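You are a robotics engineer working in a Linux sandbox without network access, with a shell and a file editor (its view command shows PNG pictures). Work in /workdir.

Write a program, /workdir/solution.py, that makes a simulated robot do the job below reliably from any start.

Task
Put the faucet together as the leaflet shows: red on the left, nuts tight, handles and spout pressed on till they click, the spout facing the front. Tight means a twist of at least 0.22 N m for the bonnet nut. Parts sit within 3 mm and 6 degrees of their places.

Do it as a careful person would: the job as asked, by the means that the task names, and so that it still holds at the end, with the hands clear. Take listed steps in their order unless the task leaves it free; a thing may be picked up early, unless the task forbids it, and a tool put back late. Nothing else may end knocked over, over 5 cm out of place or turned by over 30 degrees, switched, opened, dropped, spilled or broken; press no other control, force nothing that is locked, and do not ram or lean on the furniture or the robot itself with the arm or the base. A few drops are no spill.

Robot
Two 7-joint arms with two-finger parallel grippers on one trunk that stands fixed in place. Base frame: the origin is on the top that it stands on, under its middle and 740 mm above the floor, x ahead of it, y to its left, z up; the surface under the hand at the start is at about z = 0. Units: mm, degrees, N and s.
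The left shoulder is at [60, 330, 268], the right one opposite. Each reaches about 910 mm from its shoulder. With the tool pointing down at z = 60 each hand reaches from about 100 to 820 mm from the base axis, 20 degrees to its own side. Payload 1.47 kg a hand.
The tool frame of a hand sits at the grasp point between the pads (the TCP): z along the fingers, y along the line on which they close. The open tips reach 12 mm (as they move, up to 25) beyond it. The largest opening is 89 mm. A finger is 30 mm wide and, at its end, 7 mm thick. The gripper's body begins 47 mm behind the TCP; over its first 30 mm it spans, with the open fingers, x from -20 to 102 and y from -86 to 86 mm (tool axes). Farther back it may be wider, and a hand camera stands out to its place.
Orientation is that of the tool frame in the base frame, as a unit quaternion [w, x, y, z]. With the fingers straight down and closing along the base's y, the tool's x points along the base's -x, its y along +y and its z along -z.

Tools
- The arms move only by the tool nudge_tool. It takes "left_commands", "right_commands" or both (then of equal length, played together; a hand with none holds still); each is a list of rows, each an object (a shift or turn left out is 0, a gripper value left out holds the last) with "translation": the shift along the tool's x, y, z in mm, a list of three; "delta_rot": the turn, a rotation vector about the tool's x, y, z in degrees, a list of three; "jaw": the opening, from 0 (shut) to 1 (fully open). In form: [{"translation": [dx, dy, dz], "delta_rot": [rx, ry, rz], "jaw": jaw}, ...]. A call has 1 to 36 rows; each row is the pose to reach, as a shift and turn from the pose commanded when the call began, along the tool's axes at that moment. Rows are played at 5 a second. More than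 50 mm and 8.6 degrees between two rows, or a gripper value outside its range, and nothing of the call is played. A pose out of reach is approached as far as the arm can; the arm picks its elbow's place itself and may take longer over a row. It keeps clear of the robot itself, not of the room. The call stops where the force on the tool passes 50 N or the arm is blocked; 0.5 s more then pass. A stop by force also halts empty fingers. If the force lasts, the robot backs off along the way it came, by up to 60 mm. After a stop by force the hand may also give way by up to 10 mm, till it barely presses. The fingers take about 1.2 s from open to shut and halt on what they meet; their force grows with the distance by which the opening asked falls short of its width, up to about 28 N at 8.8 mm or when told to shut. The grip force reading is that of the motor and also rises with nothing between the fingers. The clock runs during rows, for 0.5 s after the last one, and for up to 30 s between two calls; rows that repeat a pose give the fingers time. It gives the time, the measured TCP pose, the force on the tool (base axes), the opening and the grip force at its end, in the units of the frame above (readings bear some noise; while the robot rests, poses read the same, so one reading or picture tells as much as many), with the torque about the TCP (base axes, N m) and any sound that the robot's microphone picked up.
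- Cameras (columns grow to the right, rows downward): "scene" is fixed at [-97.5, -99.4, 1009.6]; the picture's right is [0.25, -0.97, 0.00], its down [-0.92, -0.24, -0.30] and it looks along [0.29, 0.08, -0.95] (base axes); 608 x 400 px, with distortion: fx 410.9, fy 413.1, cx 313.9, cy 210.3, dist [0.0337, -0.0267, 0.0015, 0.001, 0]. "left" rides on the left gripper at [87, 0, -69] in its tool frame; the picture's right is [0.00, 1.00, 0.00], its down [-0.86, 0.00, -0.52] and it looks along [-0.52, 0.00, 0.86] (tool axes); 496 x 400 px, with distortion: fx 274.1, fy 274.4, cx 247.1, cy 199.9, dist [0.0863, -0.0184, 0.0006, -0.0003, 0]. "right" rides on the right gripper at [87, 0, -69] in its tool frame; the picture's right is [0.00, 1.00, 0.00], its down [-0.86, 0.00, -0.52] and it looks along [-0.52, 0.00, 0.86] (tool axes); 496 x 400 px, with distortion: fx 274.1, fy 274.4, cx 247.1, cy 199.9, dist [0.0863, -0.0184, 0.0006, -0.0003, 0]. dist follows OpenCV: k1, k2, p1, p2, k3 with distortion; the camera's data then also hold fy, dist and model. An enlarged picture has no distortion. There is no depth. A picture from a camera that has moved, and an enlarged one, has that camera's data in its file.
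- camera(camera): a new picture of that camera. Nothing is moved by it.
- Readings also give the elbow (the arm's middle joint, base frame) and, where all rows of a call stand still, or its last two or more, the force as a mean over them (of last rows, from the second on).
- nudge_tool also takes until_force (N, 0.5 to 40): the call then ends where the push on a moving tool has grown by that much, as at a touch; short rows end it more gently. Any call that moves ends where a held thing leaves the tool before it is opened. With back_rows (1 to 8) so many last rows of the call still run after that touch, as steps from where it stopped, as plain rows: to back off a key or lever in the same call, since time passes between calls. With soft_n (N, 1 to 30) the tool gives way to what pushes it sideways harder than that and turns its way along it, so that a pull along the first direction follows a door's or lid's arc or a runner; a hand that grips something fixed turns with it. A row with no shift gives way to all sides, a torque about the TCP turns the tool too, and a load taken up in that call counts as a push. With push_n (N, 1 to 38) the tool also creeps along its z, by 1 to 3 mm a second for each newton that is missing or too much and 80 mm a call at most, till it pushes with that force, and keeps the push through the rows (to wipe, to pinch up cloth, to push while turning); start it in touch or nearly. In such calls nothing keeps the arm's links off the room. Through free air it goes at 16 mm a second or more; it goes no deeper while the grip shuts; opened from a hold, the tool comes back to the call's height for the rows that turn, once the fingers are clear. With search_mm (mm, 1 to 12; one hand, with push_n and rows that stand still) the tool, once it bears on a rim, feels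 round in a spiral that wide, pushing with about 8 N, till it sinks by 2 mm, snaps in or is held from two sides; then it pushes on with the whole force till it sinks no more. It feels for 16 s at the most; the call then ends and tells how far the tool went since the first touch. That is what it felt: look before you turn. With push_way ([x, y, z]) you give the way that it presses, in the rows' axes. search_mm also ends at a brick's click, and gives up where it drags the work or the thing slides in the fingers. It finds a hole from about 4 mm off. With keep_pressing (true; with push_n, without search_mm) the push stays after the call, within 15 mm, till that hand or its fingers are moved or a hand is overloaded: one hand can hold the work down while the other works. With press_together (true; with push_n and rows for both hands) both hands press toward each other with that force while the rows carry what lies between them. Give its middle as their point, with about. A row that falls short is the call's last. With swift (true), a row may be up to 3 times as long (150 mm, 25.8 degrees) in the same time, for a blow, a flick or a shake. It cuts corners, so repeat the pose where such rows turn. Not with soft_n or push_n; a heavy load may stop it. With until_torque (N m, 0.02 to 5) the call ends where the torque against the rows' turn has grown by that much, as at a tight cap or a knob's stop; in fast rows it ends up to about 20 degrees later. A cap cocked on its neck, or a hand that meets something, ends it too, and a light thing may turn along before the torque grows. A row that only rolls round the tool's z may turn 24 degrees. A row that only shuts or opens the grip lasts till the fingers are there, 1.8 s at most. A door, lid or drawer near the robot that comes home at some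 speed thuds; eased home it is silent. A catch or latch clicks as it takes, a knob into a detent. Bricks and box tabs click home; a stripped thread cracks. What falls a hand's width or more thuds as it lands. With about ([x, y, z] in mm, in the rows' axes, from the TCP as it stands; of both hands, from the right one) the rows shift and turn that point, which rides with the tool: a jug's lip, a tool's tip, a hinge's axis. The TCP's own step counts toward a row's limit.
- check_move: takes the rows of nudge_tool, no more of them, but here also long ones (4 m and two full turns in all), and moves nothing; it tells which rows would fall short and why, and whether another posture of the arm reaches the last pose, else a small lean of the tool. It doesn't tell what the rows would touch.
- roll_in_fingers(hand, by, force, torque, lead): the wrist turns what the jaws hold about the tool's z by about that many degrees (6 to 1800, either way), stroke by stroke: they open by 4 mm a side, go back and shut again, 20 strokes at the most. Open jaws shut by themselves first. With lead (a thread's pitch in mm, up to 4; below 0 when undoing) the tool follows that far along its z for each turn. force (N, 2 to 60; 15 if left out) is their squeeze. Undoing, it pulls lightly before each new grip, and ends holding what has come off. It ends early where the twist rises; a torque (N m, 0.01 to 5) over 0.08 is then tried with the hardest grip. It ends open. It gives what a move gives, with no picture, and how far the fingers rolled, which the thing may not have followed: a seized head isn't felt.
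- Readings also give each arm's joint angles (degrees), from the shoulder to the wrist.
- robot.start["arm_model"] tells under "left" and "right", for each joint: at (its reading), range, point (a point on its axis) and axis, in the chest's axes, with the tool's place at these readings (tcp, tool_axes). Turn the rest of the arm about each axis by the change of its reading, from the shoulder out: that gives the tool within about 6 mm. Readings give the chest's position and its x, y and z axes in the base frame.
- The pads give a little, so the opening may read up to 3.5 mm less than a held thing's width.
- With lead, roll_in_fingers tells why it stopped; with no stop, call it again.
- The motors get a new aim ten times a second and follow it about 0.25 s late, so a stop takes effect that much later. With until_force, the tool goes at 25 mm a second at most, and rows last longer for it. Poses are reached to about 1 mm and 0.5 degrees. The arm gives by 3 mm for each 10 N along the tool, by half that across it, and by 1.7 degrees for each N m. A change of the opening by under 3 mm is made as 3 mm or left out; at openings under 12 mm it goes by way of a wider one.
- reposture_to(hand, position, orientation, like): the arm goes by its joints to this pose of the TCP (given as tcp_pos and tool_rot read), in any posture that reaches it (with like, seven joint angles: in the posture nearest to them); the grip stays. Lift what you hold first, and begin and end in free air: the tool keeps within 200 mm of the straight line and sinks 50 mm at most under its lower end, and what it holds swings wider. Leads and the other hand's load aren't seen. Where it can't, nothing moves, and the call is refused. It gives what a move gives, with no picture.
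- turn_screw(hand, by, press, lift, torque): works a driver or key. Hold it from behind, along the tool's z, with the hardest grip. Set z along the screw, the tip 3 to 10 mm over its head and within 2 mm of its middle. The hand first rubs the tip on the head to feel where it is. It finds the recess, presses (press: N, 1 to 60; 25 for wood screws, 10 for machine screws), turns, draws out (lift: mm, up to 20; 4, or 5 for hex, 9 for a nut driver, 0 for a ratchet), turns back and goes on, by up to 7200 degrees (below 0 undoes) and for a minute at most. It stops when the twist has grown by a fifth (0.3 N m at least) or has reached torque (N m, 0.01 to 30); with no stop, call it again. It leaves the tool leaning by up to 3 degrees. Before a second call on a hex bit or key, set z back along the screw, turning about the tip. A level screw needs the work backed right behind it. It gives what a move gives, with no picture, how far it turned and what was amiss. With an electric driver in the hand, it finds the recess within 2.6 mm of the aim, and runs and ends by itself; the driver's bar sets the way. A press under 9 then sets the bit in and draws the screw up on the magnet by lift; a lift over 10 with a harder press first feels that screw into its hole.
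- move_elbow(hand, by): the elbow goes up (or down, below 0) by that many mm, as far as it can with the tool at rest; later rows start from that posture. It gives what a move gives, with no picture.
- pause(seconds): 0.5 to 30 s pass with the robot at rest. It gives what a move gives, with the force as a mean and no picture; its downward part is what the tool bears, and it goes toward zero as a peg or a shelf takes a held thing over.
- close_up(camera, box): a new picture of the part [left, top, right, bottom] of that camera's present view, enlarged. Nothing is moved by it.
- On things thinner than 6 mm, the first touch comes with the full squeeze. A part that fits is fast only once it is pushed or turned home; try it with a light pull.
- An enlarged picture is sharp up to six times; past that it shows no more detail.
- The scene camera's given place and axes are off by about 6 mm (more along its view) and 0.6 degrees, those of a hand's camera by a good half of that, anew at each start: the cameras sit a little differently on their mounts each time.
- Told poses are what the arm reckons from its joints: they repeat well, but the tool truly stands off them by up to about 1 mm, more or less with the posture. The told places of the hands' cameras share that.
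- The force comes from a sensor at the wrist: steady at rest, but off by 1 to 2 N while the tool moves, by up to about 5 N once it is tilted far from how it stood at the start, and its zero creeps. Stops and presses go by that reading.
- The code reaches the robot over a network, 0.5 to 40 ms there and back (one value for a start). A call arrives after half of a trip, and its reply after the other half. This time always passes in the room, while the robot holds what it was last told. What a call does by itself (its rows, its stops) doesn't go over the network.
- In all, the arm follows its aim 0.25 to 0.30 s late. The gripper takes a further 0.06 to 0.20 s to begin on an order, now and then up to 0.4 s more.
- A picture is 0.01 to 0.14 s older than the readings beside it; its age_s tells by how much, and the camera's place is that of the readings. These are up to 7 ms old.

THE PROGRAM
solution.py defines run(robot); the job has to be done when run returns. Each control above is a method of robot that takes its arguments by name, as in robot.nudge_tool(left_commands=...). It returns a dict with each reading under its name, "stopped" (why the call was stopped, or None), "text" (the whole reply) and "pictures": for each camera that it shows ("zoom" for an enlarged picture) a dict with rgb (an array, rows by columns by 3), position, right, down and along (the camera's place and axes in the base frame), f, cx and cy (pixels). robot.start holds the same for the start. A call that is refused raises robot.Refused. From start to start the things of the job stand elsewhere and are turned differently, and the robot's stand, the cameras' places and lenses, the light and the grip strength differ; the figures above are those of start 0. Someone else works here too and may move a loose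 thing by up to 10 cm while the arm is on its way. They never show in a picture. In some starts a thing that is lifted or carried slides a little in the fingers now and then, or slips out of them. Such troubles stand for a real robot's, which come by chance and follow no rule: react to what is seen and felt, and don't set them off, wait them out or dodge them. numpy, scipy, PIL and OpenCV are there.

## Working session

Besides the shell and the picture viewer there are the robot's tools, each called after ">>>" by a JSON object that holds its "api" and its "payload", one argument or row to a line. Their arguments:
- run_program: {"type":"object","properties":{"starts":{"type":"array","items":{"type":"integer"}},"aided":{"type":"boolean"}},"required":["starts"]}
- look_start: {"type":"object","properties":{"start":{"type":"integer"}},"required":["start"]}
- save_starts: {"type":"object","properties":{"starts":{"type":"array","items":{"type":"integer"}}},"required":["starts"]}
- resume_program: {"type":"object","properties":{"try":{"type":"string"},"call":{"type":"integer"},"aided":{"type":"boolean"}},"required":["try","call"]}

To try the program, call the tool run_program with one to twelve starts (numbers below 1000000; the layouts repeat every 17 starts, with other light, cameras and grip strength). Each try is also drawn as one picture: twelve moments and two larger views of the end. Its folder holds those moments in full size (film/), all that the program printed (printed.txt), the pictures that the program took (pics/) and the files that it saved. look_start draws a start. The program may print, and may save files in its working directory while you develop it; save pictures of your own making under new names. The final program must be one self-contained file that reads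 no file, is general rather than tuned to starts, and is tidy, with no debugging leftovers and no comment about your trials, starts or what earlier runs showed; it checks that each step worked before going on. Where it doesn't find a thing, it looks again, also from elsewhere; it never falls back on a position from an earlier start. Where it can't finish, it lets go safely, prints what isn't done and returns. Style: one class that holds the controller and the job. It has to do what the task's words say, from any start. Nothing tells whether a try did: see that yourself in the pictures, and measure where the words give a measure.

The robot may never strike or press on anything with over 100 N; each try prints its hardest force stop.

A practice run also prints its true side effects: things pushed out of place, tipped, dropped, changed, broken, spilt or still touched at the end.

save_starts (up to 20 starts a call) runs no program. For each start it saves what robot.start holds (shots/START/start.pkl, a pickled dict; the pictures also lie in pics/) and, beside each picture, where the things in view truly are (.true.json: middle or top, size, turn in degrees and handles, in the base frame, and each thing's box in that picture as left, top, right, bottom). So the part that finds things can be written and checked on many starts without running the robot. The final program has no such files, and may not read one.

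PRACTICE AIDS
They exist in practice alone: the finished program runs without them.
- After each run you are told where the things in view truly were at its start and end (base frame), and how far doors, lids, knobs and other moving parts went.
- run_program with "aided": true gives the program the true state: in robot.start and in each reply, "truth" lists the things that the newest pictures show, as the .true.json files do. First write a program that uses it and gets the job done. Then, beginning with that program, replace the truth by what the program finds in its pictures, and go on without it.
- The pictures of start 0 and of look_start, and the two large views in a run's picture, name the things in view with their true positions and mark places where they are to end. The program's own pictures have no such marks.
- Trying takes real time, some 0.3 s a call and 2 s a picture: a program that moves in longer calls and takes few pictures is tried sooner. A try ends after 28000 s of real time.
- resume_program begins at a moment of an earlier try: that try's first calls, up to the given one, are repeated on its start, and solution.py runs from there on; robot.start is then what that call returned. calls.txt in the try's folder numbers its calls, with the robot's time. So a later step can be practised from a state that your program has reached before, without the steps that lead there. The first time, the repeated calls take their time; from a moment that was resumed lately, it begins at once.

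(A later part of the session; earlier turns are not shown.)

```bash
cd /workdir; cat src/c_see.py; cat src/d_find.py
```

```text
    # ------------------------------------------------------------ pictures

    @staticmethod
    def told_pose(picture):
        pose = shift(*picture["position"])
        axes = np.transpose([picture["right"], picture["down"], picture["along"]])
        pose[:3, :3] = Rotation.from_matrix(axes).as_matrix()
        return pose

    def shoot(self, points=None, margin=0.0):
        """An undistorted picture from the working hand: of these points, or of all that it sees."""
        hand, first = self.hand, self.robot.start["pictures"][self.hand]
        size = np.array(first["rgb"].shape[1::-1], float)
        middle, half = size / 2, size / 2
        if points is not None:
            whole = Record(hand=hand, pose=self.tool() @ self.mount[hand], f=first["f"],
                           centre=np.array([first["cx"], first["cy"]]))
            pixels, depth = self.project(whole, np.reshape(points, (-1, 3)))
            reach = np.ptp(pixels, axis=0) / 2 + margin * first["f"] / depth.mean()
            half = size * np.clip((reach / size).max(), 1 / 12, 1 / 2)
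            middle = np.clip((pixels.min(0) + pixels.max(0)) / 2, half, size - half)
        corners = [int(round(value)) for value in np.r_[middle - half, middle + half]]
        picture = self.robot.close_up(camera=hand, box=corners)["pictures"]["zoom"]
        return Record(hand=hand, pose=self.told_pose(picture), f=picture["f"],
                      centre=np.array([picture["cx"], picture["cy"]]), rgb=np.asarray(picture["rgb"], np.uint8),
                      tool=self.tool(), opening=self.opening(), layers={})

    def eye(self, shot):
        """Where the camera truly was, by its calibration."""
        lens = self.lens[shot.hand]
        return shot.pose @ shift(*lens[:3]) @ turn(*lens[3:6])

    def project(self, shot, points):
        local = carry(inv(self.eye(shot)), points)
        depth = np.maximum(local[..., 2], 1.0)
        return local[..., :2] / depth[..., None] * shot.f * (1 + self.lens[shot.hand][6]) + shot.centre, depth

    def point_at(self, shot, pixels, z):
        """Where the rays through pixels meet a height."""
        flat = (np.asarray(pixels, float) - shot.centre) / (shot.f * (1 + self.lens[shot.hand][6]))
        eye = self.eye(shot)
        rays = np.concatenate([flat, np.ones_like(flat[..., :1])], -1) @ eye[:3, :3].T
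        return place_of(eye) + rays * (z - eye[2, 3]) / np.minimum(rays[..., 2:], -1e-3)

    def layer(self, shot, name):
        """A picture made from a shot: a colour's mask, or by a number the grain at that blur."""
        if name not in shot.layers:
            if isinstance(name, str):
                shot.layers.update(self.colours(shot.rgb))
            else:
                shot.layers[name] = self.grain(shot.rgb, name)
        return shot.layers[name]

    @staticmethod
    def colours(rgb):
        smooth = cv2.GaussianBlur(rgb.astype(np.float32), (0, 0), 0.7)
        hue, strength, light = cv2.split(cv2.cvtColor(smooth / 255, cv2.COLOR_RGB2HSV))
        green = (hue > 85) & (hue < 190) & ((strength > 0.14) | (smooth[..., 1] - smooth[..., 0] > 10))
        level = np.median(light[green]) if green.mean() > 0.05 else 0.4
        dark = light < 0.45 * level
        yellow = (hue > 22) & (hue < 68)
        masks = {"red": ((hue < 14) | (hue > 335)) & (strength > 0.5) & (light > 0.1),
                 "blue": (hue > 200) & (hue < 250) & (strength > 0.42) & (light > 0.1),
                 "brass": yellow & (hue > 33) & (strength > np.interp(light, (0.45, 0.95), (0.62, 0.3))) & (light > 0.1),
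                 "wood": yellow & (strength > 0.12) & (strength < 0.5) & (light > level),
                 "white": (strength < 0.22) & (light > 0.9 * level) & ~green,
                 "mat": green & ~dark, "odd": ~green | dark,
                 "plain": ~green & (strength < 0.4), "dark": light < 0.7 * level}
        return {"smooth": smooth, **{name: mask.astype(np.float32) for name, mask in masks.items()}}

    @staticmethod
    def grain(rgb, blur):
        """Which way the edges run at each pixel, as the cosine and sine of twice their normal's angle."""
        smooth = cv2.GaussianBlur(np.sqrt(rgb.astype(np.float32) + 8), (0, 0), blur)
        dx, dy = (cv2.Sobel(smooth, -1, *way, scale=blur / 8) for way in ((1, 0), (0, 1)))
        xx, yy, xy = ((a * b).sum(2) for a, b in ((dx, dx), (dy, dy), (dx, dy)))
        return np.dstack([xx - yy, 2 * xy]) / (xx + yy + 0.05)[..., None]

    @staticmethod
    def sample(picture, pixels):
        """A picture's values at rows of pixels; 0 outside it."""
        return cv2.remap(picture, np.clip(pixels, -9, 9999).astype(np.float32), None, cv2.INTER_LINEAR)

    # ------------------------------------------------------------ models in pictures

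    def in_sight(self, shot, shape, pose, points, screens):
        """Which points of a model are hidden neither by itself, by other things nor by the fingers."""
        if not hasattr(shot, "fingers"):
            shot.fingers = Record(shape=make_shape(boxes=finger_boxes(shot.opening)[:6] + [PALM]), pose=shot.tool)
        points = carry(pose, points)
        rays = place_of(self.eye(shot)) - points
        steps = np.minimum(np.geomspace(3, 220, 32) - 2.3, norm(rays, axis=1)[:, None])
        trail = points[:, None] + unit(rays)[:, None] * steps[..., None]
        hidden = np.zeros(trail.shape[:2], bool)
        for thing, skin in [(Record(shape=shape, pose=pose), -0.25), (shot.fingers, 0.5)] + [(s, -0.25) for s in screens]:
            near = norm(trail - carry(thing.pose, thing.shape.middle), axis=2) < thing.shape.radius
            hidden[near] |= distance(thing.shape, thing.pose, trail[near]) < skin
        return ~hidden.any(1)

    def outline(self, shot, shape, pose, screens):
        """The model's points that lie on an edge in this shot, and the edges' normals in the picture."""
        middle, axis, radius = shape.spine[:, :3], shape.spine[:, 3:6], shape.spine[:, 6:]
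        across = np.cross(axis, carry(inv(pose), place_of(self.eye(shot))) - middle)
        lean = np.minimum(radius / np.maximum(norm(across, axis=1, keepdims=True), 1e-6), 1)
        side, front = unit(across) * np.sqrt(1 - lean ** 2), np.cross(unit(across), axis) * lean
        points = np.vstack([shape.edge_points, middle + radius * (front + side), middle + radius * (front - side)])
        ways = np.vstack([shape.edge_ways, axis, axis])
        pixels, depth = self.project(shot, carry(pose, points))
        runs = self.project(shot, carry(pose, points + 0.1 * ways))[0] - pixels
        keep = self.in_sight(shot, shape, pose, points, screens) & (norm(runs, axis=1) * depth > 0.025 * shot.f)
        return points[keep], unit(runs[keep])[:, ::-1] * (1, -1)

    def likeness(self, shot, shape, pose, offsets, blur, screens=(), open_hole=False):
        """How well the model agrees with a shot in edges and colours, from 0 to 1, at each offset.

        An offset is a shift, or a shift and a small turn about the model's middle.
        """
        def values(name, points):
            moved = carry(pose, points) + offsets[:, None, :3]
            if offsets.shape[1] > 3:
                moved += np.cross(np.radians(offsets[:, None, 3:]), (points - shape.middle) @ pose[:3, :3].T)
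            return self.sample(self.layer(shot, name), self.project(shot, moved)[0])

        scores, shares = [], []
        points, normals = self.outline(shot, shape, pose, screens)
        if len(points):
            scale = shot.f / self.project(shot, carry(pose, shape.middle))[1]
            doubled = np.c_[normals[:, 0] ** 2 - normals[:, 1] ** 2, 2 * normals[:, 0] * normals[:, 1]]
            found = values(max(1, int(round(blur * scale))), points)
            scores.append((found * doubled).sum((1, 2)) / max(len(points), 20))
        marks = dict(shape.marks)
        if open_hole and hasattr(shape, "hole"):
            marks["dark"] = circle(*shape.hole, step=3)[0]
        for colour, points in marks.items():
            points = points[self.in_sight(shot, shape, pose, points, screens)]
            if len(points) > 3:
                shares.append(values(colour, points).mean(1))
        if shares:
            scores.append((np.mean(shares, 0) + np.min(shares, 0)) / 2)
        if not scores:
            return np.zeros(len(offsets))
        return np.prod(np.maximum(scores, 0), 0) ** (1 / len(scores))

    def search(self, shots, shape, poses, offsets, blur, **options):
        """The best of these poses, each moved by each offset: (likeness, pose)."""
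        best = (-1.0, None)
        for pose in poses:
            scores = np.mean([self.likeness(shot, shape, pose, offsets, blur, **options) for shot in shots], 0)
            if scores.max() > best[0]:
                best = (scores.max(), shift(*offsets[scores.argmax()]) @ pose)
        return best

    def polish(self, shots, shape, pose, screens):
        """Climbs to the likeliest pose nearby with ever finer samples, past stray edges that would hold a fit."""
        dice, spread = np.random.default_rng(0), 9 * np.eye(6)
        for blur in (1.6, 1.3, 1.0, 0.8, 0.6, 0.5, 0.4):
            samples = dice.multivariate_normal(np.zeros(6), spread, 900)
            moves = samples * np.repeat([1, np.degrees(1.5 / shape.radius)], 3)
            scores = np.mean([self.likeness(shot, shape, pose, moves, blur, screens) for shot in shots], 0)
            best = scores.argsort()[-40:]
            move, middle = moves[best].mean(0), carry(pose, shape.middle)
            pose = shift(*middle + move[:3]) @ turn(*move[3:]) @ shift(*-middle) @ pose
            spread = samples[best].T @ samples[best] / len(best)
        return pose

    def match(self, shot, shape, pose, reach, screens):
        """Pairs the outline with the picture's edges within a reach: (points, pixels, normals)."""
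        points, normals = self.outline(shot, shape, pose, screens)
        pixels, depth = self.project(shot, carry(pose, points))
        if not len(points):
            return points, pixels, normals
        reach = max(2.0, np.ceil(reach * shot.f / depth.mean()))
        steps = span(-reach - 1, reach + 1, 0.5)
        across = self.sample(self.layer(shot, "smooth"), pixels[:, None] + steps[:, None] * normals[:, None])
        rise, steps = norm(across[:, 2:] - across[:, :-2], axis=2), steps[2:-2]
        before, here, after = rise[:, :-2], rise[:, 1:-1], rise[:, 2:]
        peaks = np.where((here >= before) & (here > after) & (here > 4), np.sqrt(here), 0)
        at = np.arange(len(points)), (peaks * np.exp(-0.7 * (steps / reach) ** 2)).argmax(1)
        offset = steps[at[1]] + 0.25 * (before - after)[at] / np.minimum((before - 2 * here + after)[at], -1e-3)
        inside = ((pixels > reach + 2) & (pixels < np.array(shot.rgb.shape[1::-1]) - reach - 3)).all(1)
        keep = inside & (peaks[at] > 0)
        return points[keep], (pixels + offset[:, None] * normals)[keep], normals[keep]

    def misfit(self, shots, pairs, pose, slack):
        """Distances in pixels between outline and edges, scaled so that stray ones count little."""
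        off = np.concatenate([((self.project(shot, carry(pose, points))[0] - pixels) * normals).sum(1)
                              for shot, (points, pixels, normals) in zip(shots, pairs)])
        return 0.7 * slack * np.sign(off) * np.sqrt(np.log1p((off / slack) ** 2))

    def fit(self, shots, shape, pose, doubt, frame=None, screens=(), reaches=(2.0, 1.0, 0.5)):
        """Fits the model's outline to the edges. Doubt: how far it may shift and turn in a frame."""
        frame = shift(*place_of(pose)) if frame is None else frame
        local = inv(frame) @ pose

        def moved(x):
            return frame @ shift(*(x * doubt)[:3]) @ turn(*(x * doubt)[3:]) @ local

        x = np.zeros(6)
        for reach in reaches:
            pairs = [self.match(shot, shape, moved(x), reach, screens) for shot in shots]
            x = least_squares(lambda x: np.r_[self.misfit(shots, pairs, moved(x), 1.2 * reach), x], x, max_nfev=12).x
        return moved(x)

    # ------------------------------------------------------------ finding things

    @staticmethod
    def view_of(point, away, yaw, lean):
        """The tool pose from which the camera has a point well in its picture."""
        sight = CAMERA_IN_TOOL + away * carry(turn(y=-18), UP)
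        return shift(*point) @ turn(z=yaw) @ turn(y=lean) @ DOWN @ shift(*-sight)

    def look_from(self, x, y, lean):
        point = np.array([x, y * SIDE[self.hand], 0])
        self.travel(self.view_of(point, 490, 180 + 0.4 * bearing(point - self.shoulder(self.hand)), lean), FULL_OPENING)

    def blobs(self, shot, mask, z, least, most):
        """Places at a height of the patches over the bench whose area lies between two limits."""
        _, _, facts, middles = cv2.connectedComponentsWithStats(mask.astype(np.uint8))
        points = self.point_at(shot, middles[1:], z)
        areas = facts[1:, cv2.CC_STAT_AREA] * (self.project(shot, points)[1] / shot.f) ** 2
        return points[(areas > least) & (areas < most) & (abs(points[:, 0] - 350) < 380) & (abs(points[:, 1]) < 800)]

    def unexplained(self, shot, colour):
        """A colour's mask over the bench, less the fingers and the pieces of known things that may show it."""
        mask = np.zeros(shot.rgb.shape[:2], np.float32)
        bench = cv2.findNonZero(cv2.erode(self.layer(shot, "mat"), np.ones((9, 9))))
        if bench is not None:
            mask = cv2.fillConvexPoly(mask, cv2.convexHull(bench), 1) * self.layer(shot, colour)
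        pieces = [carry(shot.tool, box_skin(pose, half + 2, 20)) for pose, half in finger_boxes(shot.opening)]
        for thing in self.things():
            first = len(thing.shape.boxes) if colour in getattr(thing.shape, "sets_off", ()) else 0
            pieces += [carry(thing.pose, piece) for piece in thing.shape.pieces[first:]]
        for piece in pieces:
            pixels, depth = self.project(shot, piece)
            if (depth > 25).sum() > 2:
                hull = cv2.convexHull(np.round(pixels[depth > 25]).astype(np.int32))
                cv2.polylines(cv2.fillConvexPoly(mask, hull, 0), [hull], True, 0, 5)
        return cv2.morphologyEx(mask, cv2.MORPH_OPEN, np.ones((3, 3)))

    def spots(self, shots, colour, heights, size, least):
        """Free places over the bench at which the shots show a patch of a colour, the plainest first."""
        points = grid(span(-30, 730, 4), span(-800, 800, 4), heights).reshape(401, -1, 3)
        votes, views = 0, 0
        for shot in shots:
            mask, pixels = self.unexplained(shot, colour), self.project(shot, points)[0]
            votes += self.sample(cv2.GaussianBlur(mask, (0, 0), size * shot.f / shot.pose[2, 3]), pixels)
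            views += self.sample(np.ones_like(mask), pixels)
        votes = votes / np.maximum(views, min(len(shots), 3))
        points, votes, found = points[votes > least], votes[votes > least], []
        for thing in self.things():
            votes[distance(thing.shape, thing.pose, points) < 4] = 0
        while votes.any():
            found.append(points[votes.argmax()])
            votes[norm((points - found[-1])[:, :2], axis=1) < 30] = 0
        return found

    def find_body(self):
        """Finds the faucet body by its red and blue dots."""
        for station in STATIONS:
            self.look_from(*station)
            shot = self.shoot()
            dots = product(*(self.blobs(shot, self.layer(shot, colour), z, 30, 250) for colour, (_, _, z) in DOTS.items()))
            poses = [shift(*red) @ turn(z=bearing(red - blue) - 90) @ inv(shift(*DOTS["red"]))
                     for red, blue in dots if abs(norm(red - blue) - 2 * HOT[1]) < 8]
            score, pose = self.search([shot], BODY, poses, square(3, 1), 1.0)
            if score > 0.5:
                return pose
        raise RuntimeError("the faucet body is not in sight")

    def calibrate(self):
        """Fits the working hand's camera, and the body's place for that hand, to views from all round."""
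        hand, rough, shots, pairs = self.hand, self.find_body(), [], []
        self.body.pose = rough
        ahead = 180 + bearing(place_of(rough) - self.shoulder(hand))
        for yaw, x, y, z in CALIBRATION_VIEWS:
            self.travel(shift(*place_of(rough)) @ turn(z=ahead + yaw) @ shift(x, y, z) @ DOWN)
            shot = self.shoot(carry(rough, BODY.edge_points), 14)
            seen = self.search([shot], BODY, [rough], square(14, 1), 1.0)[1]
            shots.append(shot)
            pairs.append(self.match(shot, BODY, self.fit([shot], BODY, seen, np.array([5, 5, 8, 1, 1, 2])), 0.5, ()))

        def body(x):
            self.lens[hand] = x[:7] * LENS_DOUBT
            return rough @ shift(x[7], x[8]) @ turn(z=x[9])

        x = np.zeros(10)
        for slack in (40.0, 2.0, 0.6):
            x = least_squares(lambda x: np.r_[self.misfit(shots, pairs, body(x), slack), x[:7]], x).x
            pairs = [self.match(shot, BODY, body(x), 0.5, ()) for shot in shots]
        if self.search(shots, BODY, [body(x)], grid(), 0.3)[0] < 0.6:
            raise RuntimeError("the views of the faucet body don't agree")
        self.body.pose = self.body_seen_by[hand] = body(x)

    def find_leaflet(self, shots):
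        poses = [shift(560) @ turn(z=yaw) for yaw in range(-24, 25, 6)]
        pose = self.search(shots, LEAFLET, poses, grid(span(-160, 160, 10), span(-450, 450, 25)), 1.0)[1]
        poses = [pose @ turn(z=yaw) for yaw in range(-5, 6)]
        self.leaflet.pose = self.search(shots, LEAFLET, poses, grid(span(-12, 12, 2), span(-40, 40, 4)), 1.0)[1]

    def find_block(self, shot):
        wood = cv2.morphologyEx(self.layer(shot, "wood"), cv2.MORPH_OPEN, np.ones((5, 5)))
        for x, y, _ in self.blobs(shot, cv2.morphologyEx(wood, cv2.MORPH_CLOSE, np.ones((25, 25))), 28, 14000, 40000):
            poses = [shift(x, y) @ turn(z=yaw) for yaw in range(0, 360, 3)]
            pose = self.fit([shot], BLOCK, self.search([shot], BLOCK, poses, square(30, 3), 3.0)[1], STANDING)
            score, pose = self.search([shot], BLOCK, [pose, pose @ turn(z=180)], grid(), 1.0)
            if score > 0.65:
                self.block.pose = pose

    def missing(self):
        return [part for part in self.parts if part.pose is None]

    def locate(self, shots, part, pose, reach=0.0, doubt=STANDING):
        """Searches round a pose for a part and fits it there: (likeness, pose)."""
        screens = self.things(but=[part, self.stands])
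        yaws = {0: [0], 90: range(-45, 45, 9), 360: range(-8, 9, 4)}[part.shape.period] if reach else [0]
        options = {"screens": screens, "open_hole": not part.placed and upright(pose)}
        poses = [shift(*place_of(pose)) @ turn(z=yaw) @ shift(*-place_of(pose)) @ pose for yaw in yaws]
        pose = self.search(shots, part.shape, poses, square(reach, 1.5), 1.0, **options)[1]
        doubt = doubt * (1, 1, 1, 1, 1, bool(part.shape.period) or not upright(pose))
        pose = self.fit(shots, part.shape, pose, doubt, screens=screens)
        return self.search(shots, part.shape, [pose], grid(), 0.5, **options)

    def is_free(self, part, pose):
        """Whether a part could be at this pose without lying inside something else."""
        cones = part.shape.cones
        cores = carry(pose, cones[:, :3] + cones[:, 3:6] * cones[:, 6:7] / 2)
        return self.clearance(cores, self.things(but=[part]), 0) > -2

    def identify(self, spot):
        """Takes a close look at a spot and notes the missing part that stands there."""
        shot = self.shoot(spot, 55)
        kinds = {id(part.shape): part for part in sorted(self.parts[-3::-1], key=lambda part: part.pose is None)}
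        score, pose, part = max((self.locate([shot], part, shift(*spot[:2]), 24) + (part,) for part in kinds.values()),
                                key=lambda found: found[0])
        if score > 0.66 and part.pose is None and self.is_free(part, pose):
            part.pose = pose

    def find_in_block(self, part, shot):
        pose = self.block.pose @ part.stand
        if self.frames(shot, carry(pose, part.shape.skin)):
            close = self.shoot(carry(pose, part.shape.skin), 15)
            leans = [pose @ turn(*lean) for lean in square(3, 1)]
            pose = self.search([close], part.shape, leans, square(2, 1), 1.0, screens=[self.block])[1]
            score, pose = self.locate([close], part, pose, 1.5, LEANING)
            part.pose = pose if score > 0.55 else None

    def frames(self, shot, points):
        """Whether all these points lie inside a shot."""
        pixels = self.project(shot, points)[0]
        return (pixels > 0).all() and (pixels < shot.rgb.shape[1::-1]).all()

    def glance(self):
        """A wide shot. It forgets loose things that have left their places, and notes those that stand in it."""
        shot = self.shoot()
        for thing in [self.block] + [part for part in self.parts if not part.placed]:
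            if thing.pose is not None:
                pixels = self.project(shot, carry(thing.pose, thing.shape.skin[None]))[0]
                if self.sample(self.layer(shot, "mat"), pixels).mean() > 0.93:
                    thing.pose = None
        if self.missing():
            self.find_block(shot)
        for part in (self.spout, self.rod):
            if part.pose is None and self.block.pose is not None:
                self.find_in_block(part, shot)
        if self.leaflet.pose is None:
            self.find_leaflet([shot])
        for spot in self.spots([shot], "odd", [20], 8, 0.3)[:14]:
            if any(part.pose is None for part in self.parts[:-2]) and self.frames(shot, spot + square(25, 50)):
                self.identify(spot)
        return shot

    def circle_round(self, point, away, yaws=(-75, 0, 75)):
        """Takes a hand to views of a point from several sides, and yields at each."""
        def views(hand):
            ahead = 180 + bearing(point - self.shoulder(hand))
            for yaw in yaws:
                poses = (self.view_of(point, away, ahead + yaw, lean) for lean in (-5, 12, -22, 30))
                yield from islice((pose for pose in poses if self.reaches(hand, pose)
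                                   and self.room(pose, FULL_OPENING, self.things()) > 25), 1)

        self.use(max(HANDS, key=lambda hand: (len(list(views(hand))), hand == self.hand)))
        for view in views(self.hand):
            self.travel(view, FULL_OPENING)
            yield

    def fallen_pose(self, shots, part, spot):
        """The likeliest pose of a fallen part whose key piece is near a spot: (likeness, pose)."""
        shape, (colour, key_z) = part.shape, part.shape.key
        core, screens = getattr(shape, "stem", shape), self.things(but=[part, self.stands])
        reach = 14 if shape.radius < 45 else 6
        offsets = grid(span(-reach, reach, 3), span(-reach, reach, 3), span(-10, 10, 3))
        found = []
        for tilt, spin in product(shape.rests, range(0, 90, 15) if shape.period == 90 else [0]):
            yaws = range(0, 360, 15 if shape.radius < 45 else 8) if tilt % 180 else [0]
            lying = turn(y=tilt) @ turn(z=spin) @ shift(z=-key_z)
            z = max(spot[2], 10 - carry(lying, core.skin)[:, 2].min())
            poses = [shift(spot[0], spot[1], z) @ turn(z=yaw) @ lying for yaw in yaws]
            found.append(self.search(shots, core, poses, offsets, 1.5))
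        best = (0.0, None)
        for _, pose in sorted(found, key=lambda each: -each[0])[:3]:
            if core is not shape:
                pose = self.polish(shots, core, pose, screens)
                rolls = sorted((pose @ turn(z=roll) for roll in range(0, 360, 4)), key=lambda each: -each[2, 0])
                pose = self.search(shots, shape, rolls[:52], offsets / 3, 1.5)[1]
            pose = self.polish(shots, shape, pose, screens)
            best = max(best, self.locate(shots, part, pose, doubt=FALLEN), key=lambda each: each[0])
            if best[0] > 0.62:
                break
        return best

    def find_fallen(self, shots):
        """Looks from three sides at the places where the wide shots hint at a missing part."""
        for part in self.missing()[::-1]:
            shape = part.shape
            small = shape.radius < 45
            for spot in self.spots(shots, shape.key[0], span(8, 72, 8), 7 if small else 3, 0.25)[:3]:
                close = [self.shoot(spot, shape.radius * (1 if small else 1.7) + 20) for _ in self.circle_round(spot, 330)]
                score, pose = self.fallen_pose(close, part, spot) if len(close) > 1 else (0, None)
                if score > 0.42 and self.is_free(part, pose):
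                    part.pose = pose
                    break

    def look_round(self, stations):
        shots = []
        for station in stations:
            self.look_from(*station)
            shots.append(self.glance())
        return shots

    def seek(self, part):
        """Finds a part again: first round the place where it was, then all over the bench."""
        part.pose = None
        shots = []
        for _ in self.circle_round(part.near * (1, 1, 0), 420):
            shots.append(self.glance())
            if part.pose is not None:
                return
        self.find_fallen(shots)
        for hand in sorted(HANDS, key=lambda hand: hand != self.hand):
            if part.pose is None:
                self.use(hand)
                self.find_fallen(self.look_round(STATIONS))
        if part.pose is None:
            raise RuntimeError("it is not in sight")

    def survey(self):
        """Calibrates both cameras and looks over the bench."""
        for hand in HANDS:
            self.hand = hand
            self.go(shift(z=max(0, 360 - self.tool()[2, 3])) @ self.tool(), 40)
        shots = []
        for hand in HANDS:
            self.use(hand)
            self.calibrate()
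            shots += self.look_round(STATIONS[:4])
            self.find_leaflet(shots)
        self.find_fallen(shots)
```

```bash
cd /workdir; cat dbg.py; cat oh.py; sed -n '150,$p' runs/015_start0/log.txt | grep -v '^   #' | grep -v '^   shot' | cut -c1-200
```

```text
# ======== debug hooks
import pickle, time, traceback
from PIL import Image
np.set_printoptions(precision=2,suppress=True,linewidth=200)
_log=open('log.txt','w'); _n=[0]; _calls=[0]; _truth={}
def log(*a): print(*a,file=_log,flush=True)
def ps(T):
    if T is None: return 'None'
    return str(np.round(place_of(T),1).tolist()).replace(' ','')+str(np.round(Rotation.from_matrix(T[:3,:3]).as_euler('xyz',degrees=True),1).tolist()).replace(' ','')
class Spy:
    def __init__(s,r): s._r=r; s.start=r.start; s.Refused=r.Refused
    def __getattr__(s,n):
        f=getattr(s._r,n)
        def g(**kw):
            _calls[0]+=1
            r=f(**kw)
            if r.get('truth') and r.get('pictures'): _truth['t']=r['truth']
            h=kw.get('hand') or ('left' if 'left_commands' in kw else 'right')
            if n=='check_move':
                if 'every' not in r['text']: log('   check',h,r['text'][:170])
            elif 't' in r and n not in('close_up','camera'):
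                w,x,y,z=r[h+'_tool_rot']; T=shift(*r[h+'_tcp_pos']); T[:3,:3]=Rotation.from_quat([x,y,z,w]).as_matrix()
                extra=[l[:150] for l in r['text'].split('\n') if not l.startswith(('left_','right_','t:','chest','stopped')) and 'joints allow' not in l]
                o={k:v for k,v in kw.items() if not k.endswith('commands') and k!='hand'}
                log(f"   #{_calls[0]} {r['t']} {h[0]} {n[:5]}{len(kw.get(h+'_commands',[]))} {o or ''} {ps(T@DOWN)} F{r[h+'_force']} o{r[h+'_opening']} g{r[h+'_gripper_force']} j{[round(a) for a in r[h+'_joint angles'][2::2]]} {(r['stopped'] or '')[:90]} {extra or ''}".replace(', ',','))
            return r
        return g
_shoot=FaucetJob.shoot
def shoot(self,*a,**k):
    import sys
    s=_shoot(self,*a,**k); _n[0]+=1
    fr=sys._getframe(1); tag=fr.f_code.co_name; p=fr.f_locals.get('part')
    if tag in('look_at','<listcomp>'): tag=fr.f_back.f_code.co_name; p=fr.f_back.f_locals.get('part')
    name=f"s{_n[0]:03d}_{tag.strip('<>')}"+('_'+p.name.replace(' ','_') if p is not None else '')
    Image.fromarray(s.rgb).save(name+'.png',compress_level=3)
    d={k:v for k,v in vars(s).items() if k not in('rgb','layers','fingers')}
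    d.update(truth=_truth.pop('t',None),lens={h:v.copy() for h,v in self.lens.items()},call=_calls[0],world={t.name:t.pose for t in [self.body,self.leaflet,self.block]+self.parts},held=self.held and (self.held.part.name,self.held.pose))
    pickle.dump(d,open(name+'.pkl','wb')); s.name=name; s.truth=d['truth']
    log('   shot',name)
    return s
FaucetJob.shoot=shoot

def _wrap(name,after):
    f=getattr(FaucetJob,name,None)
    if f is None: return
    def g(self,*a,**k):
        t=time.time()
        try: r=f(self,*a,**k)
        except RuntimeError as e: log(f' !{name}: {e}'); raise
        m=after(self,r,*a,**k)
        if m is not None: log(f' {name}',m,f'({time.time()-t:.1f}s)')
        return r
    setattr(FaucetJob,name,g)
def world(s): return ''.join(f'\n     {t.name} {ps(t.pose)}' for t in [s.body,s.leaflet,s.block]+s.parts)
_wrap('calibrate',lambda s,r:f'{s.hand} {s.lens[s.hand]*[1,1,1,1,1,1,100]} {ps(s.body.pose)}')
_wrap('locate',lambda s,r,shots,part,pose,*a,**k:f'{part.name} {r[0]:.2f} {ps(r[1])} from {ps(pose)}' if r[0]>0.5 or not a or a[0]!=24 else None)
_wrap('survey',lambda s,r:world(s))
_wrap('choose',lambda s,r,part,plans:r and f'{part.name} {r.hand} take {ps(s.resting(part)@r.grasp@DOWN)} {r.take.cost:.1f} o{r.take.opening} leave {ps(r.goal@r.grasp@DOWN)} {r.leave.cost:.1f} o{r.leave.opening} drop {r.drop}' or 'none')
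_wrap('look_in_hand',lambda s,r,**k:f'{s.held.part.name} {ps(DOWN@s.held.pose)}')
_wrap('measure',lambda s,r,part:f'{part.name} {ps(r)}')
_wrap('sink',lambda s,r,tool,f:f'short {r:.1f} off {(s.tool()-tool)[:2,3]}')
_wrap('fallen_pose',lambda s,r,shots,part,spot:f'{part.name} {spot} {r[0]:.2f} {ps(r[1])}')
for _k in('install','take','leave','seek','stand_up','tighten','press_home','recover'): _wrap(_k,lambda s,r,*a,**k:'ok')
def run(robot):
    j=FaucetJob(Spy(robot))
    try: j.run()
    except Exception: log(traceback.format_exc()); print('CRASH',traceback.format_exc()[-300:])
# offline harness
import sys,glob,pickle,time,os
import numpy as np, cv2
from PIL import Image
exec(''.join(open(f).read() for f in sorted(glob.glob('/workdir/src/*.py'))))
np.set_printoptions(precision=2,suppress=True,linewidth=200)
def ps(T):
    if T is None: return 'None'
    return str(np.round(place_of(T),1).tolist()).replace(' ','')+str(np.round(Rotation.from_matrix(T[:3,:3]).as_euler('xyz',degrees=True),1).tolist()).replace(' ','')
def job(n=0):
    st=pickle.load(open(f'/workdir/shots/{n}/start.pkl','rb'))
    return FaucetJob(Record(start=st,Refused=ValueError))
def load(f,j=None):
    f=f.rsplit('.',1)[0] if f.endswith(('.png','.pkl')) else f
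    if not os.path.exists(f+'.pkl'): f=glob.glob(f+'*.pkl')[0][:-4]
    s=Record(**pickle.load(open(f+'.pkl','rb'))); s.rgb=np.array(Image.open(f+'.png').convert('RGB')); s.layers={}; s.name=f
    if j:
        j.lens=s.lens; j.hand=s.hand
        for t in [j.body,j.leaflet,j.block]+j.parts: t.pose=s.world[t.name]
        j.held=s.held and Record(part=part_of(j,s.held[0]),pose=s.held[1])
    return s
def part_of(j,name): return next(p for p in j.parts if name in p.name)
def draw(j,s,items,k=2,screens=()):
    im=cv2.resize(s.rgb,None,fx=k,fy=k,interpolation=cv2.INTER_CUBIC)
    for shape,pose in items:
        if pose is None: continue
        p,_=j.outline(s,shape,pose,screens)
        for q in j.project(s,carry(pose,p))[0]: cv2.circle(im,tuple(np.clip(np.round((q+.5)*k-.5),-9,9999).astype(int).tolist()),1,(255,0,255),-1)
        for c,p in shape.marks.items():
            p=p[j.in_sight(s,shape,pose,p,screens)]
            if shape in (LEAFLET,BLOCK) if False else (shape is LEAFLET or shape is BLOCK):
              for q in j.project(s,carry(pose,p))[0]: cv2.circle(im,tuple(np.clip(np.round((q+.5)*k-.5),-9,9999).astype(int).tolist()),1,(0,255,255),-1)
    return im
def sheet(ims,cols,out='/workdir/v/m.png',rot=True):
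    w=max(i.shape[1] for i in ims); h=max(i.shape[0] for i in ims)
    W=np.zeros((h*((len(ims)+cols-1)//cols),w*cols,3),np.uint8)
    for k,i in enumerate(ims):
        if rot: i=i[::-1,::-1]
        W[k//cols*h:k//cols*h+i.shape[0],k%cols*w:k%cols*w+i.shape[1]]=i
    Image.fromarray(W).save(out)
 sink short 3.2 off [0.76 0.59] (4.4s)
 leave ok (25.6s)
 locate hot cartridge 0.76 [369.9,2.1,45.0][0.0,0.0,-0.1] from [369.7,1.2,44.5][0.0,0.0,-0.1] (0.3s)
 measure hot cartridge [0.3,0.9,0.5][0.0,0.0,-0.0] (5.6s)
 install ok (49.8s)
 choose none (0.1s)
 choose none (0.3s)
 choose cold cartridge right take [163.5,272.7,57.8][0.0,-26.0,150.0] 7.0 o32.8 leave [372.7,-98.8,102.3][0.0,-26.0,-150.1] 3.0 o32.8 drop 0 (6.8s)
 locate cold cartridge 0.80 [159.6,275.2,0.0][0.0,0.0,0.0] from [160.3,274.5,0.0][0.0,0.0,0.0] (0.1s)
 look_in_hand cold cartridge [-21.2,-0.1,-53.9][-13.7,-22.3,-147.3] (0.6s)
 take ok (8.2s)
 look_in_hand cold cartridge [-21.2,-0.1,-53.9][-13.7,-22.3,-147.3] (0.9s)
 sink short 20.2 off [-0.97 -0.75] (1.6s)
 sink short 1.2 off [-0.77 -0.75] (4.8s)
 leave ok (18.4s)
 locate cold cartridge 0.80 [370.4,-100.5,45.4][0.0,0.0,-0.1] from [369.6,-100.6,44.5][0.0,0.0,-0.1] (0.3s)
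 measure cold cartridge [0.8,0.1,0.9][0.0,0.0,-0.0] (6.4s)
 install ok (40.3s)
 choose none (0.1s)
 choose none (0.7s)
   check left left hand would fall short: row 24 (row 24: the arm would meet the other arm; short by 15.0 mm and 0.0 degrees; another posture of the arm reaches the last pose)
   check left left hand would fall short: row 24 (row 24: the arm would meet the other arm; short by 15.0 mm and 0.0 degrees; another posture of the arm reaches the last pose)
   check left left hand would fall short: row 24 (row 24: the arm would meet the other arm; short by 23.0 mm and 0.0 degrees; another posture of the arm reaches the last pose)
 choose hot bonnet nut left take [139.2,-230.3,31.5][0.0,-26.0,-135.0] 9.4 o56 leave [371.4,-1.8,97.5][0.0,-26.0,119.9] 3.1 o56 drop 0 (16.2s)
 locate hot bonnet nut 0.91 [137.0,-233.4,0.0][0.0,0.0,0.0] from [136.8,-232.7,0.0][0.0,0.0,0.0] (0.1s)
 look_in_hand hot bonnet nut [-9.4,-0.2,-30.4][19.0,-18.1,131.9] (0.5s)
 take ok (10.3s)
 look_in_hand hot bonnet nut [-11.0,-0.2,-29.1][19.4,-18.4,131.8] (0.8s)
 sink short 8.9 off [-0.47  0.05] (4.3s)
 sink short 0.6 off [0.43 0.15] (2.6s)
 leave ok (24.1s)
 tighten ok (79.9s)
 locate hot bonnet nut 0.71 [369.8,1.1,61.2][0.0,0.0,-0.1] from [369.7,1.2,61.0][0.0,0.0,-0.1] (0.2s)
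 measure hot bonnet nut [0.0,-0.1,-4.8][0.0,0.0,-0.0] (5.5s)
 install ok (136.9s)
 choose cold bonnet nut left take [256.6,-158.9,27.3][-0.0,-0.0,105.0] 2.4 o56 leave [369.6,-100.6,93.3][0.0,-0.0,119.9] 0.0 o56 drop 0 (6.0s)
 locate cold bonnet nut 0.84 [257.0,-158.2,0.0][0.0,0.0,0.0] from [256.6,-158.9,0.0][0.0,0.0,0.0] (0.1s)
 look_in_hand cold bonnet nut [0.1,-0.2,-27.3][0.0,0.0,-105.0] (0.7s)
 take ok (7.5s)
 look_in_hand cold bonnet nut [-1.2,-0.2,-26.2][0.3,0.0,-105.0] (0.7s)
 sink short 0.4 off [0.59 0.36] (4.8s)
 leave ok (14.8s)
 tighten ok (85.7s)
 locate cold bonnet nut 0.75 [369.8,-100.7,61.8][0.0,0.0,-0.1] from [369.6,-100.6,62.0][0.0,0.0,-0.1] (0.1s)
 measure cold bonnet nut [0.2,-0.1,-4.2][0.0,0.0,-0.0] (5.5s)
 install ok (119.4s)
 choose hot trim bell left take [239.8,-86.4,39.6][-0.0,-0.0,105.0] 1.3 o63.6 leave [369.7,1.2,83.6][0.0,-0.0,119.9] 0.0 o63.6 drop 0 (7.5s)
 locate hot trim bell 0.90 [240.2,-85.6,0.0][0.0,0.0,0.0] from [239.8,-86.4,0.0][0.0,0.0,0.0] (0.1s)
 look_in_hand hot trim bell [0.7,0.3,-39.6][0.0,0.0,-105.0] (0.5s)
 take ok (7.3s)
 look_in_hand hot trim bell [-0.5,-0.1,-39.0][-0.2,-0.2,-105.0] (0.7s)
 sink short 0.7 off [ 0.36 -0.65] (7.3s)
 leave ok (17.5s)
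 locate hot trim bell 0.86 [369.7,0.2,44.4][0.0,0.0,-0.1] from [369.7,1.2,43.0][0.0,0.0,-0.1] (0.2s)
 measure hot trim bell [-0.1,-1.0,0.4][0.0,0.0,-0.0] (5.1s)
 install ok (37.5s)
 choose cold trim bell left take [216.3,51.1,39.6][-0.0,-0.0,105.0] 2.1 o63.6 leave [369.6,-100.6,83.6][0.0,-0.0,119.9] 0.0 o63.6 drop 0 (8.4s)
 locate cold trim bell 0.92 [216.4,51.9,0.0][0.0,0.0,0.0] from [216.3,51.1,0.0][0.0,0.0,0.0] (0.1s)
 look_in_hand cold trim bell [0.3,0.1,-39.6][0.0,0.0,-105.0] (0.5s)
 take ok (7.2s)
 look_in_hand cold trim bell [0.3,0.1,-39.6][0.0,0.0,-105.0] (1.1s)
 sink short 0.1 off [ 0.27 -0.28] (7.5s)
 leave ok (17.7s)
 locate cold trim bell 0.82 [370.4,-101.9,44.7][0.0,0.0,-0.1] from [369.6,-100.6,43.0][0.0,0.0,-0.1] (0.2s)
 measure cold trim bell [0.8,-1.2,0.7][0.0,0.0,-0.0] (5.4s)
 install ok (38.8s)
 choose spout collar right take [429.3,-220.5,38.8][0.0,0.0,-165.0] 3.5 o56.4 leave [362.7,-49.7,82.8][0.0,-0.0,-105.1] 0.8 o56.4 drop 13 (14.0s)
 locate spout collar 0.92 [429.5,-220.7,0.0][0.0,0.0,0.0] from [429.3,-220.5,0.0][0.0,0.0,0.0] (0.1s)
 look_in_hand spout collar [0.6,-0.2,-38.8][0.0,0.0,165.0] (0.5s)
 take ok (6.7s)
 look_in_hand spout collar [-1.1,0.2,-37.5][0.1,-0.4,165.0] (0.8s)
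 sink short -1.8 off [0.33 0.26] (1.9s)
 leave ok (12.7s)
 locate spout collar 0.64 [363.0,-49.3,44.7][0.0,0.0,-0.1] from [362.6,-49.6,44.0][0.0,0.0,-0.1] (0.2s)
 measure spout collar [0.4,0.3,0.7][0.0,0.0,-0.0] (5.9s)
 install ok (39.3s)
 choose hot handle right take [368.1,-368.4,35.6][0.0,-0.0,-177.9] 2.7 o77.6 leave [369.7,1.2,121.6][0.0,-0.0,-90.1] 0.2 o77.6 drop 0 (0.9s)
 locate hot handle 0.65 [368.2,-369.6,0.0][0.0,0.0,2.0] from [368.1,-368.4,0.0][0.0,0.0,2.1] (0.4s)
 look_in_hand hot handle [0.4,0.3,-35.6][0.0,0.0,-180.0] (0.5s)
 take ok (7.6s)
 look_in_hand hot handle [-1.2,-0.3,-35.1][0.2,-0.8,-180.0] (1.1s)
 sink short 1.2 off [0.65 0.02] (3.1s)
 leave ok (14.1s)
 press_home ok (31.9s)
 locate hot handle 0.76 [370.0,1.6,86.1][0.0,0.0,0.1] from [369.7,1.2,85.0][0.0,0.0,-0.1] (0.2s)
 measure hot handle [0.4,0.3,0.1][0.0,0.0,0.1] (6.1s)
 install ok (60.7s)
 choose cold handle right take [342.8,-281.1,35.6][0.0,-0.0,146.7] 3.4 o77.6 leave [369.6,-100.6,121.6][0.0,-0.0,179.9] 0.2 o77.6 drop 0 (1.7s)
 locate cold handle 0.66 [343.1,-280.9,0.0][0.0,0.0,-33.2] from [342.8,-281.1,0.0][0.0,0.0,-33.3] (0.4s)
 look_in_hand cold handle [0.8,0.0,-35.6][0.0,0.0,-180.0] (0.6s)
 take ok (8.2s)
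 look_in_hand cold handle [-1.5,-0.1,-34.4][0.2,-1.2,-179.9] (1.2s)
 sink short 1.5 off [0.45 0.49] (3.1s)
 leave ok (12.6s)
 press_home ok (35.0s)
 locate cold handle 0.75 [370.1,-100.4,86.2][0.0,0.0,-0.1] from [369.6,-100.6,86.0][0.0,0.0,-0.1] (0.3s)
 measure cold handle [0.5,0.2,0.2][0.0,0.0,-0.0] (6.7s)
 install ok (64.2s)
 choose spout right take [380.9,206.7,160.0][0.0,0.0,-162.4] 3.5 o39.6 leave [321.1,-49.6,200.8][0.0,-0.0,179.9] 0.3 o39.6 drop 0 (0.8s)
 locate spout 0.77 [420.5,219.9,5.3][-0.0,1.3,-161.5] from [420.7,219.3,5.3][-0.1,1.2,-162.4] (0.5s)
 look_in_hand spout [-43.1,0.4,-153.3][0.2,1.2,0.2] (2.0s)
 take ok (9.0s)
 look_in_hand spout [-43.1,0.4,-153.3][0.2,1.2,0.2] (2.1s)
 sink short 1.5 off [0.23 0.06] (3.0s)
 leave ok (17.3s)
 press_home ok (28.0s)
 locate spout 0.60 [362.6,-49.6,45.2][0.0,0.0,178.5] from [362.6,-49.6,45.0][0.0,0.0,179.9] (0.6s)
 measure spout [-0.0,-0.0,-0.8][0.0,0.0,-1.5] (7.3s)
 install ok (62.4s)
 choose lift rod left take [325.0,303.4,130.7][0.0,-0.0,168.1] 6.3 o36 leave [392.6,-49.7,168.7][0.0,-0.0,164.9] 0.1 o36 drop 0 (9.5s)
 locate lift rod 0.72 [322.7,303.7,6.2][-2.5,2.3,-71.9] from [324.5,303.7,6.0][-2.0,2.2,-71.9] (0.1s)
 look_in_hand lift rod [-0.0,-0.0,-124.7][0.0,0.0,120.0] (1.0s)
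 take ok (7.7s)
 look_in_hand lift rod [13.0,-0.9,-126.6][-8.0,5.2,119.7] (1.2s)
 sink short -1.6 off [ 1.17 -0.36] (3.4s)
 leave ok (18.5s)
 locate lift rod 0.08 [392.7,-49.9,40.6][0.0,0.0,-0.1] from [392.7,-49.8,40.0][0.0,0.0,-0.1] (0.2s)
 !measure: it is not on its seat
 !install: it is not on its seat
 recover ok (0.6s)
 locate lift rod 0.00 [328.0,299.6,6.0][0.9,-3.9,-72.0] from [322.3,301.7,6.0][-3.0,-3.0,-71.7] (0.1s)
 locate lift rod 0.00 [321.2,300.0,6.0][-5.2,-4.7,-71.7] from [323.4,300.7,6.0][-3.0,-3.0,-71.9] (0.1s)
 locate lift rod 0.74 [501.5,-52.1,5.4][-85.2,75.6,9.8] from [501.7,-52.4,6.3][-89.4,68.5,5.7] (0.3s)
 fallen_pose lift rod [490.  56.   8.] 0.74 [501.5,-52.1,5.4][-85.2,75.6,9.8] (6.8s)
 seek ok (29.2s)
 choose none (0.1s)
 choose none (0.1s)
 !stand_up: neither hand can take it where it lies
 !install: neither hand can take it where it lies
 recover ok (3.9s)
 choose none (0.1s)
 choose none (0.1s)
 !stand_up: neither hand can take it where it lies
 !install: neither hand can take it where it lies
 recover ok (1.1s)
 choose none (0.1s)
 choose none (0.1s)
 !stand_up: neither hand can take it where it lies
 !install: neither hand can take it where it lies
 recover ok (1.1s)
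 choose none (0.1s)
 choose none (0.0s)
 !stand_up: neither hand can take it where it lies
 !install: neither hand can take it where it lies
 recover ok (1.0s)
 choose none (0.1s)
 choose none (0.1s)
 !stand_up: neither hand can take it where it lies
 !install: neither hand can take it where it lies
 recover ok (1.1s)
 choose none (0.1s)
 choose none (0.1s)
 !stand_up: neither hand can take it where it lies
 !install: neither hand can take it where it lies
Traceback (most recent call last):
  File "solution.py", line 1429, in run
    try: j.run()
         ~~~~~^^
  File "solution.py", line 1357, in run
    self.attempt(self.install, part)
    ~~~~~~~~~~~~^^^^^^^^^^^^^^^^^^^^
  File "solution.py", line 1345, in attempt
    return step(part)
  File "solution.py", line 1411, in g
    try: r=f(self,*a,**k)
           ~^^^^^^^^^^^^^
  File "solution.py", line 1305, in install
    self.make_ready(part)
    ~~~~~~~~~~~~~~~^^^^^^
  File "solution.py", line 1323, in make_ready
    self.stand_up(part)
    ~~~~~~~~~~~~~^^^^^^
  File "solution.py", line 1411, in g
    try: r=f(self,*a,**k)
           ~^^^^^^^^^^^^^
  File "solution.py", line 1233, in stand_up
    raise RuntimeError("neither hand can take it where it lies")
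RuntimeError: neither hand can take it where it lies
```

```bash
cd /workdir; grep -n 'choose lift rod' runs/015_start0/log.txt; sed -n '/choose lift rod/,/measure: it is not/p' runs/015_start0/log.txt | cut -c1-190
```

```text
570: choose lift rod left take [325.0,303.4,130.7][0.0,-0.0,168.1] 6.3 o36 leave [392.6,-49.7,168.7][0.0,-0.0,164.9] 0.1 o36 drop 0 (9.5s)
 choose lift rod left take [325.0,303.4,130.7][0.0,-0.0,168.1] 6.3 o36 leave [392.6,-49.7,168.7][0.0,-0.0,164.9] 0.1 o36 drop 0 (9.5s)
   #449 913.7 l nudge17  [325.4,303.5,175.7][0.1,0.0,168.0] F[-0.2,0.0,0.7] o88.8 g0.0 j[-3,-2,-5]  
   shot s118_glance
   shot s119_take_lift_rod
 locate lift rod 0.72 [322.7,303.7,6.2][-2.5,2.3,-71.9] from [324.5,303.7,6.0][-2.0,2.2,-71.9] (0.1s)
   #452 915.6 l nudge1  [325.6,303.6,175.9][0.1,0.0,168.1] F[-0.2,-0.2,0.7] o35.6 g0.1 j[-3,-2,-5]  
   #453 917.9 l nudge9 {'until_force': 6} [323.9,303.6,130.7][0.1,-0.1,168.1] F[-0.2,-0.1,0.7] o35.6 g0.0 j[-3,-2,-5]  
   #454 919.3 l nudge1  [324.1,303.4,131.7][0.1,0.0,168.1] F[-0.2,-0.2,0.5] o13.6 g27.6 j[-3,-2,-5]  
   shot s120_look_in_hand
 look_in_hand lift rod [-0.0,-0.0,-124.7][0.0,0.0,120.0] (1.0s)
 take ok (7.7s)
   #456 921.8 l nudge7  [324.9,303.9,162.1][0.1,0.0,168.1] F[-0.4,-0.1,0.2] o13.6 g27.9 j[-3,-2,-5]  
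   #457 926.2 l nudge19  [394.0,-49.2,215.6][0.2,0.0,165.1] F[-0.3,-0.1,0.5] o13.6 g27.8 j[24,-4,36]  
   shot s121_look_in_hand
 look_in_hand lift rod [13.0,-0.9,-126.6][-8.0,5.2,119.7] (1.2s)
   #459 928.1 l nudge3  [385.6,-47.0,201.6][0.5,9.5,164.8] F[-0.3,-0.1,0.4] o13.6 g28.2 j[24,-8,41]  
   #460 929.1 l nudge2  [384.6,-47.3,199.0][0.5,9.5,164.7] F[-0.4,-0.5,0.5] o13.6 g27.0 j[24,-8,41]  
   #461 930.1 l nudge2  [384.7,-47.1,196.5][0.3,9.5,164.8] F[-0.4,-0.3,0.5] o13.6 g28.2 j[24,-8,41]  
   #462 933.6 l nudge15 {'until_force': 7} [386.0,-47.6,169.4][0.6,9.8,164.9] F[2.4,-1.3,2.4] o13.6 g28.0 j[24,-10,43]  
 sink short -1.6 off [ 1.17 -0.36] (3.4s)
   #463 934.6 l nudge2  [386.0,-47.7,169.1][0.5,9.5,164.8] F[2.3,-0.2,2.0] o13.6 g27.7 j[24,-10,43]  
   #464 935.5 l nudge2  [386.1,-47.7,169.0][0.5,9.5,164.8] F[0.7,-0.3,1.2] o13.6 g28.3 j[24,-10,43]  
   #465 936.9 l nudge1  [385.8,-47.7,168.8][0.5,9.5,164.8] F[-0.3,-0.2,0.6] o35.6 g0.1 j[24,-10,43]  
   #466 938.8 l nudge7  [386.3,-47.9,209.8][0.5,9.5,164.8] F[-0.3,-0.2,0.4] o35.6 g0.1 j[24,-8,40]  
 leave ok (18.5s)
   #467 943.6 l nudge17  [383.2,-72.3,318.7][-0.0,-4.9,66.3] F[-0.3,-0.2,0.7] o88.8 g0.1 j[30,-9,-56]  
   shot s122_measure_lift_rod
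   #469 948.5 l nudge21  [416.6,-42.6,318.9][-0.0,-5.0,-163.7] F[-0.3,0.1,0.8] o88.8 g0.1 j[18,2,62]  
   shot s123_measure_lift_rod
 locate lift rod 0.08 [392.7,-49.9,40.6][0.0,0.0,-0.1] from [392.7,-49.8,40.0][0.0,0.0,-0.1] (0.2s)
 !measure: it is not on its seat
```

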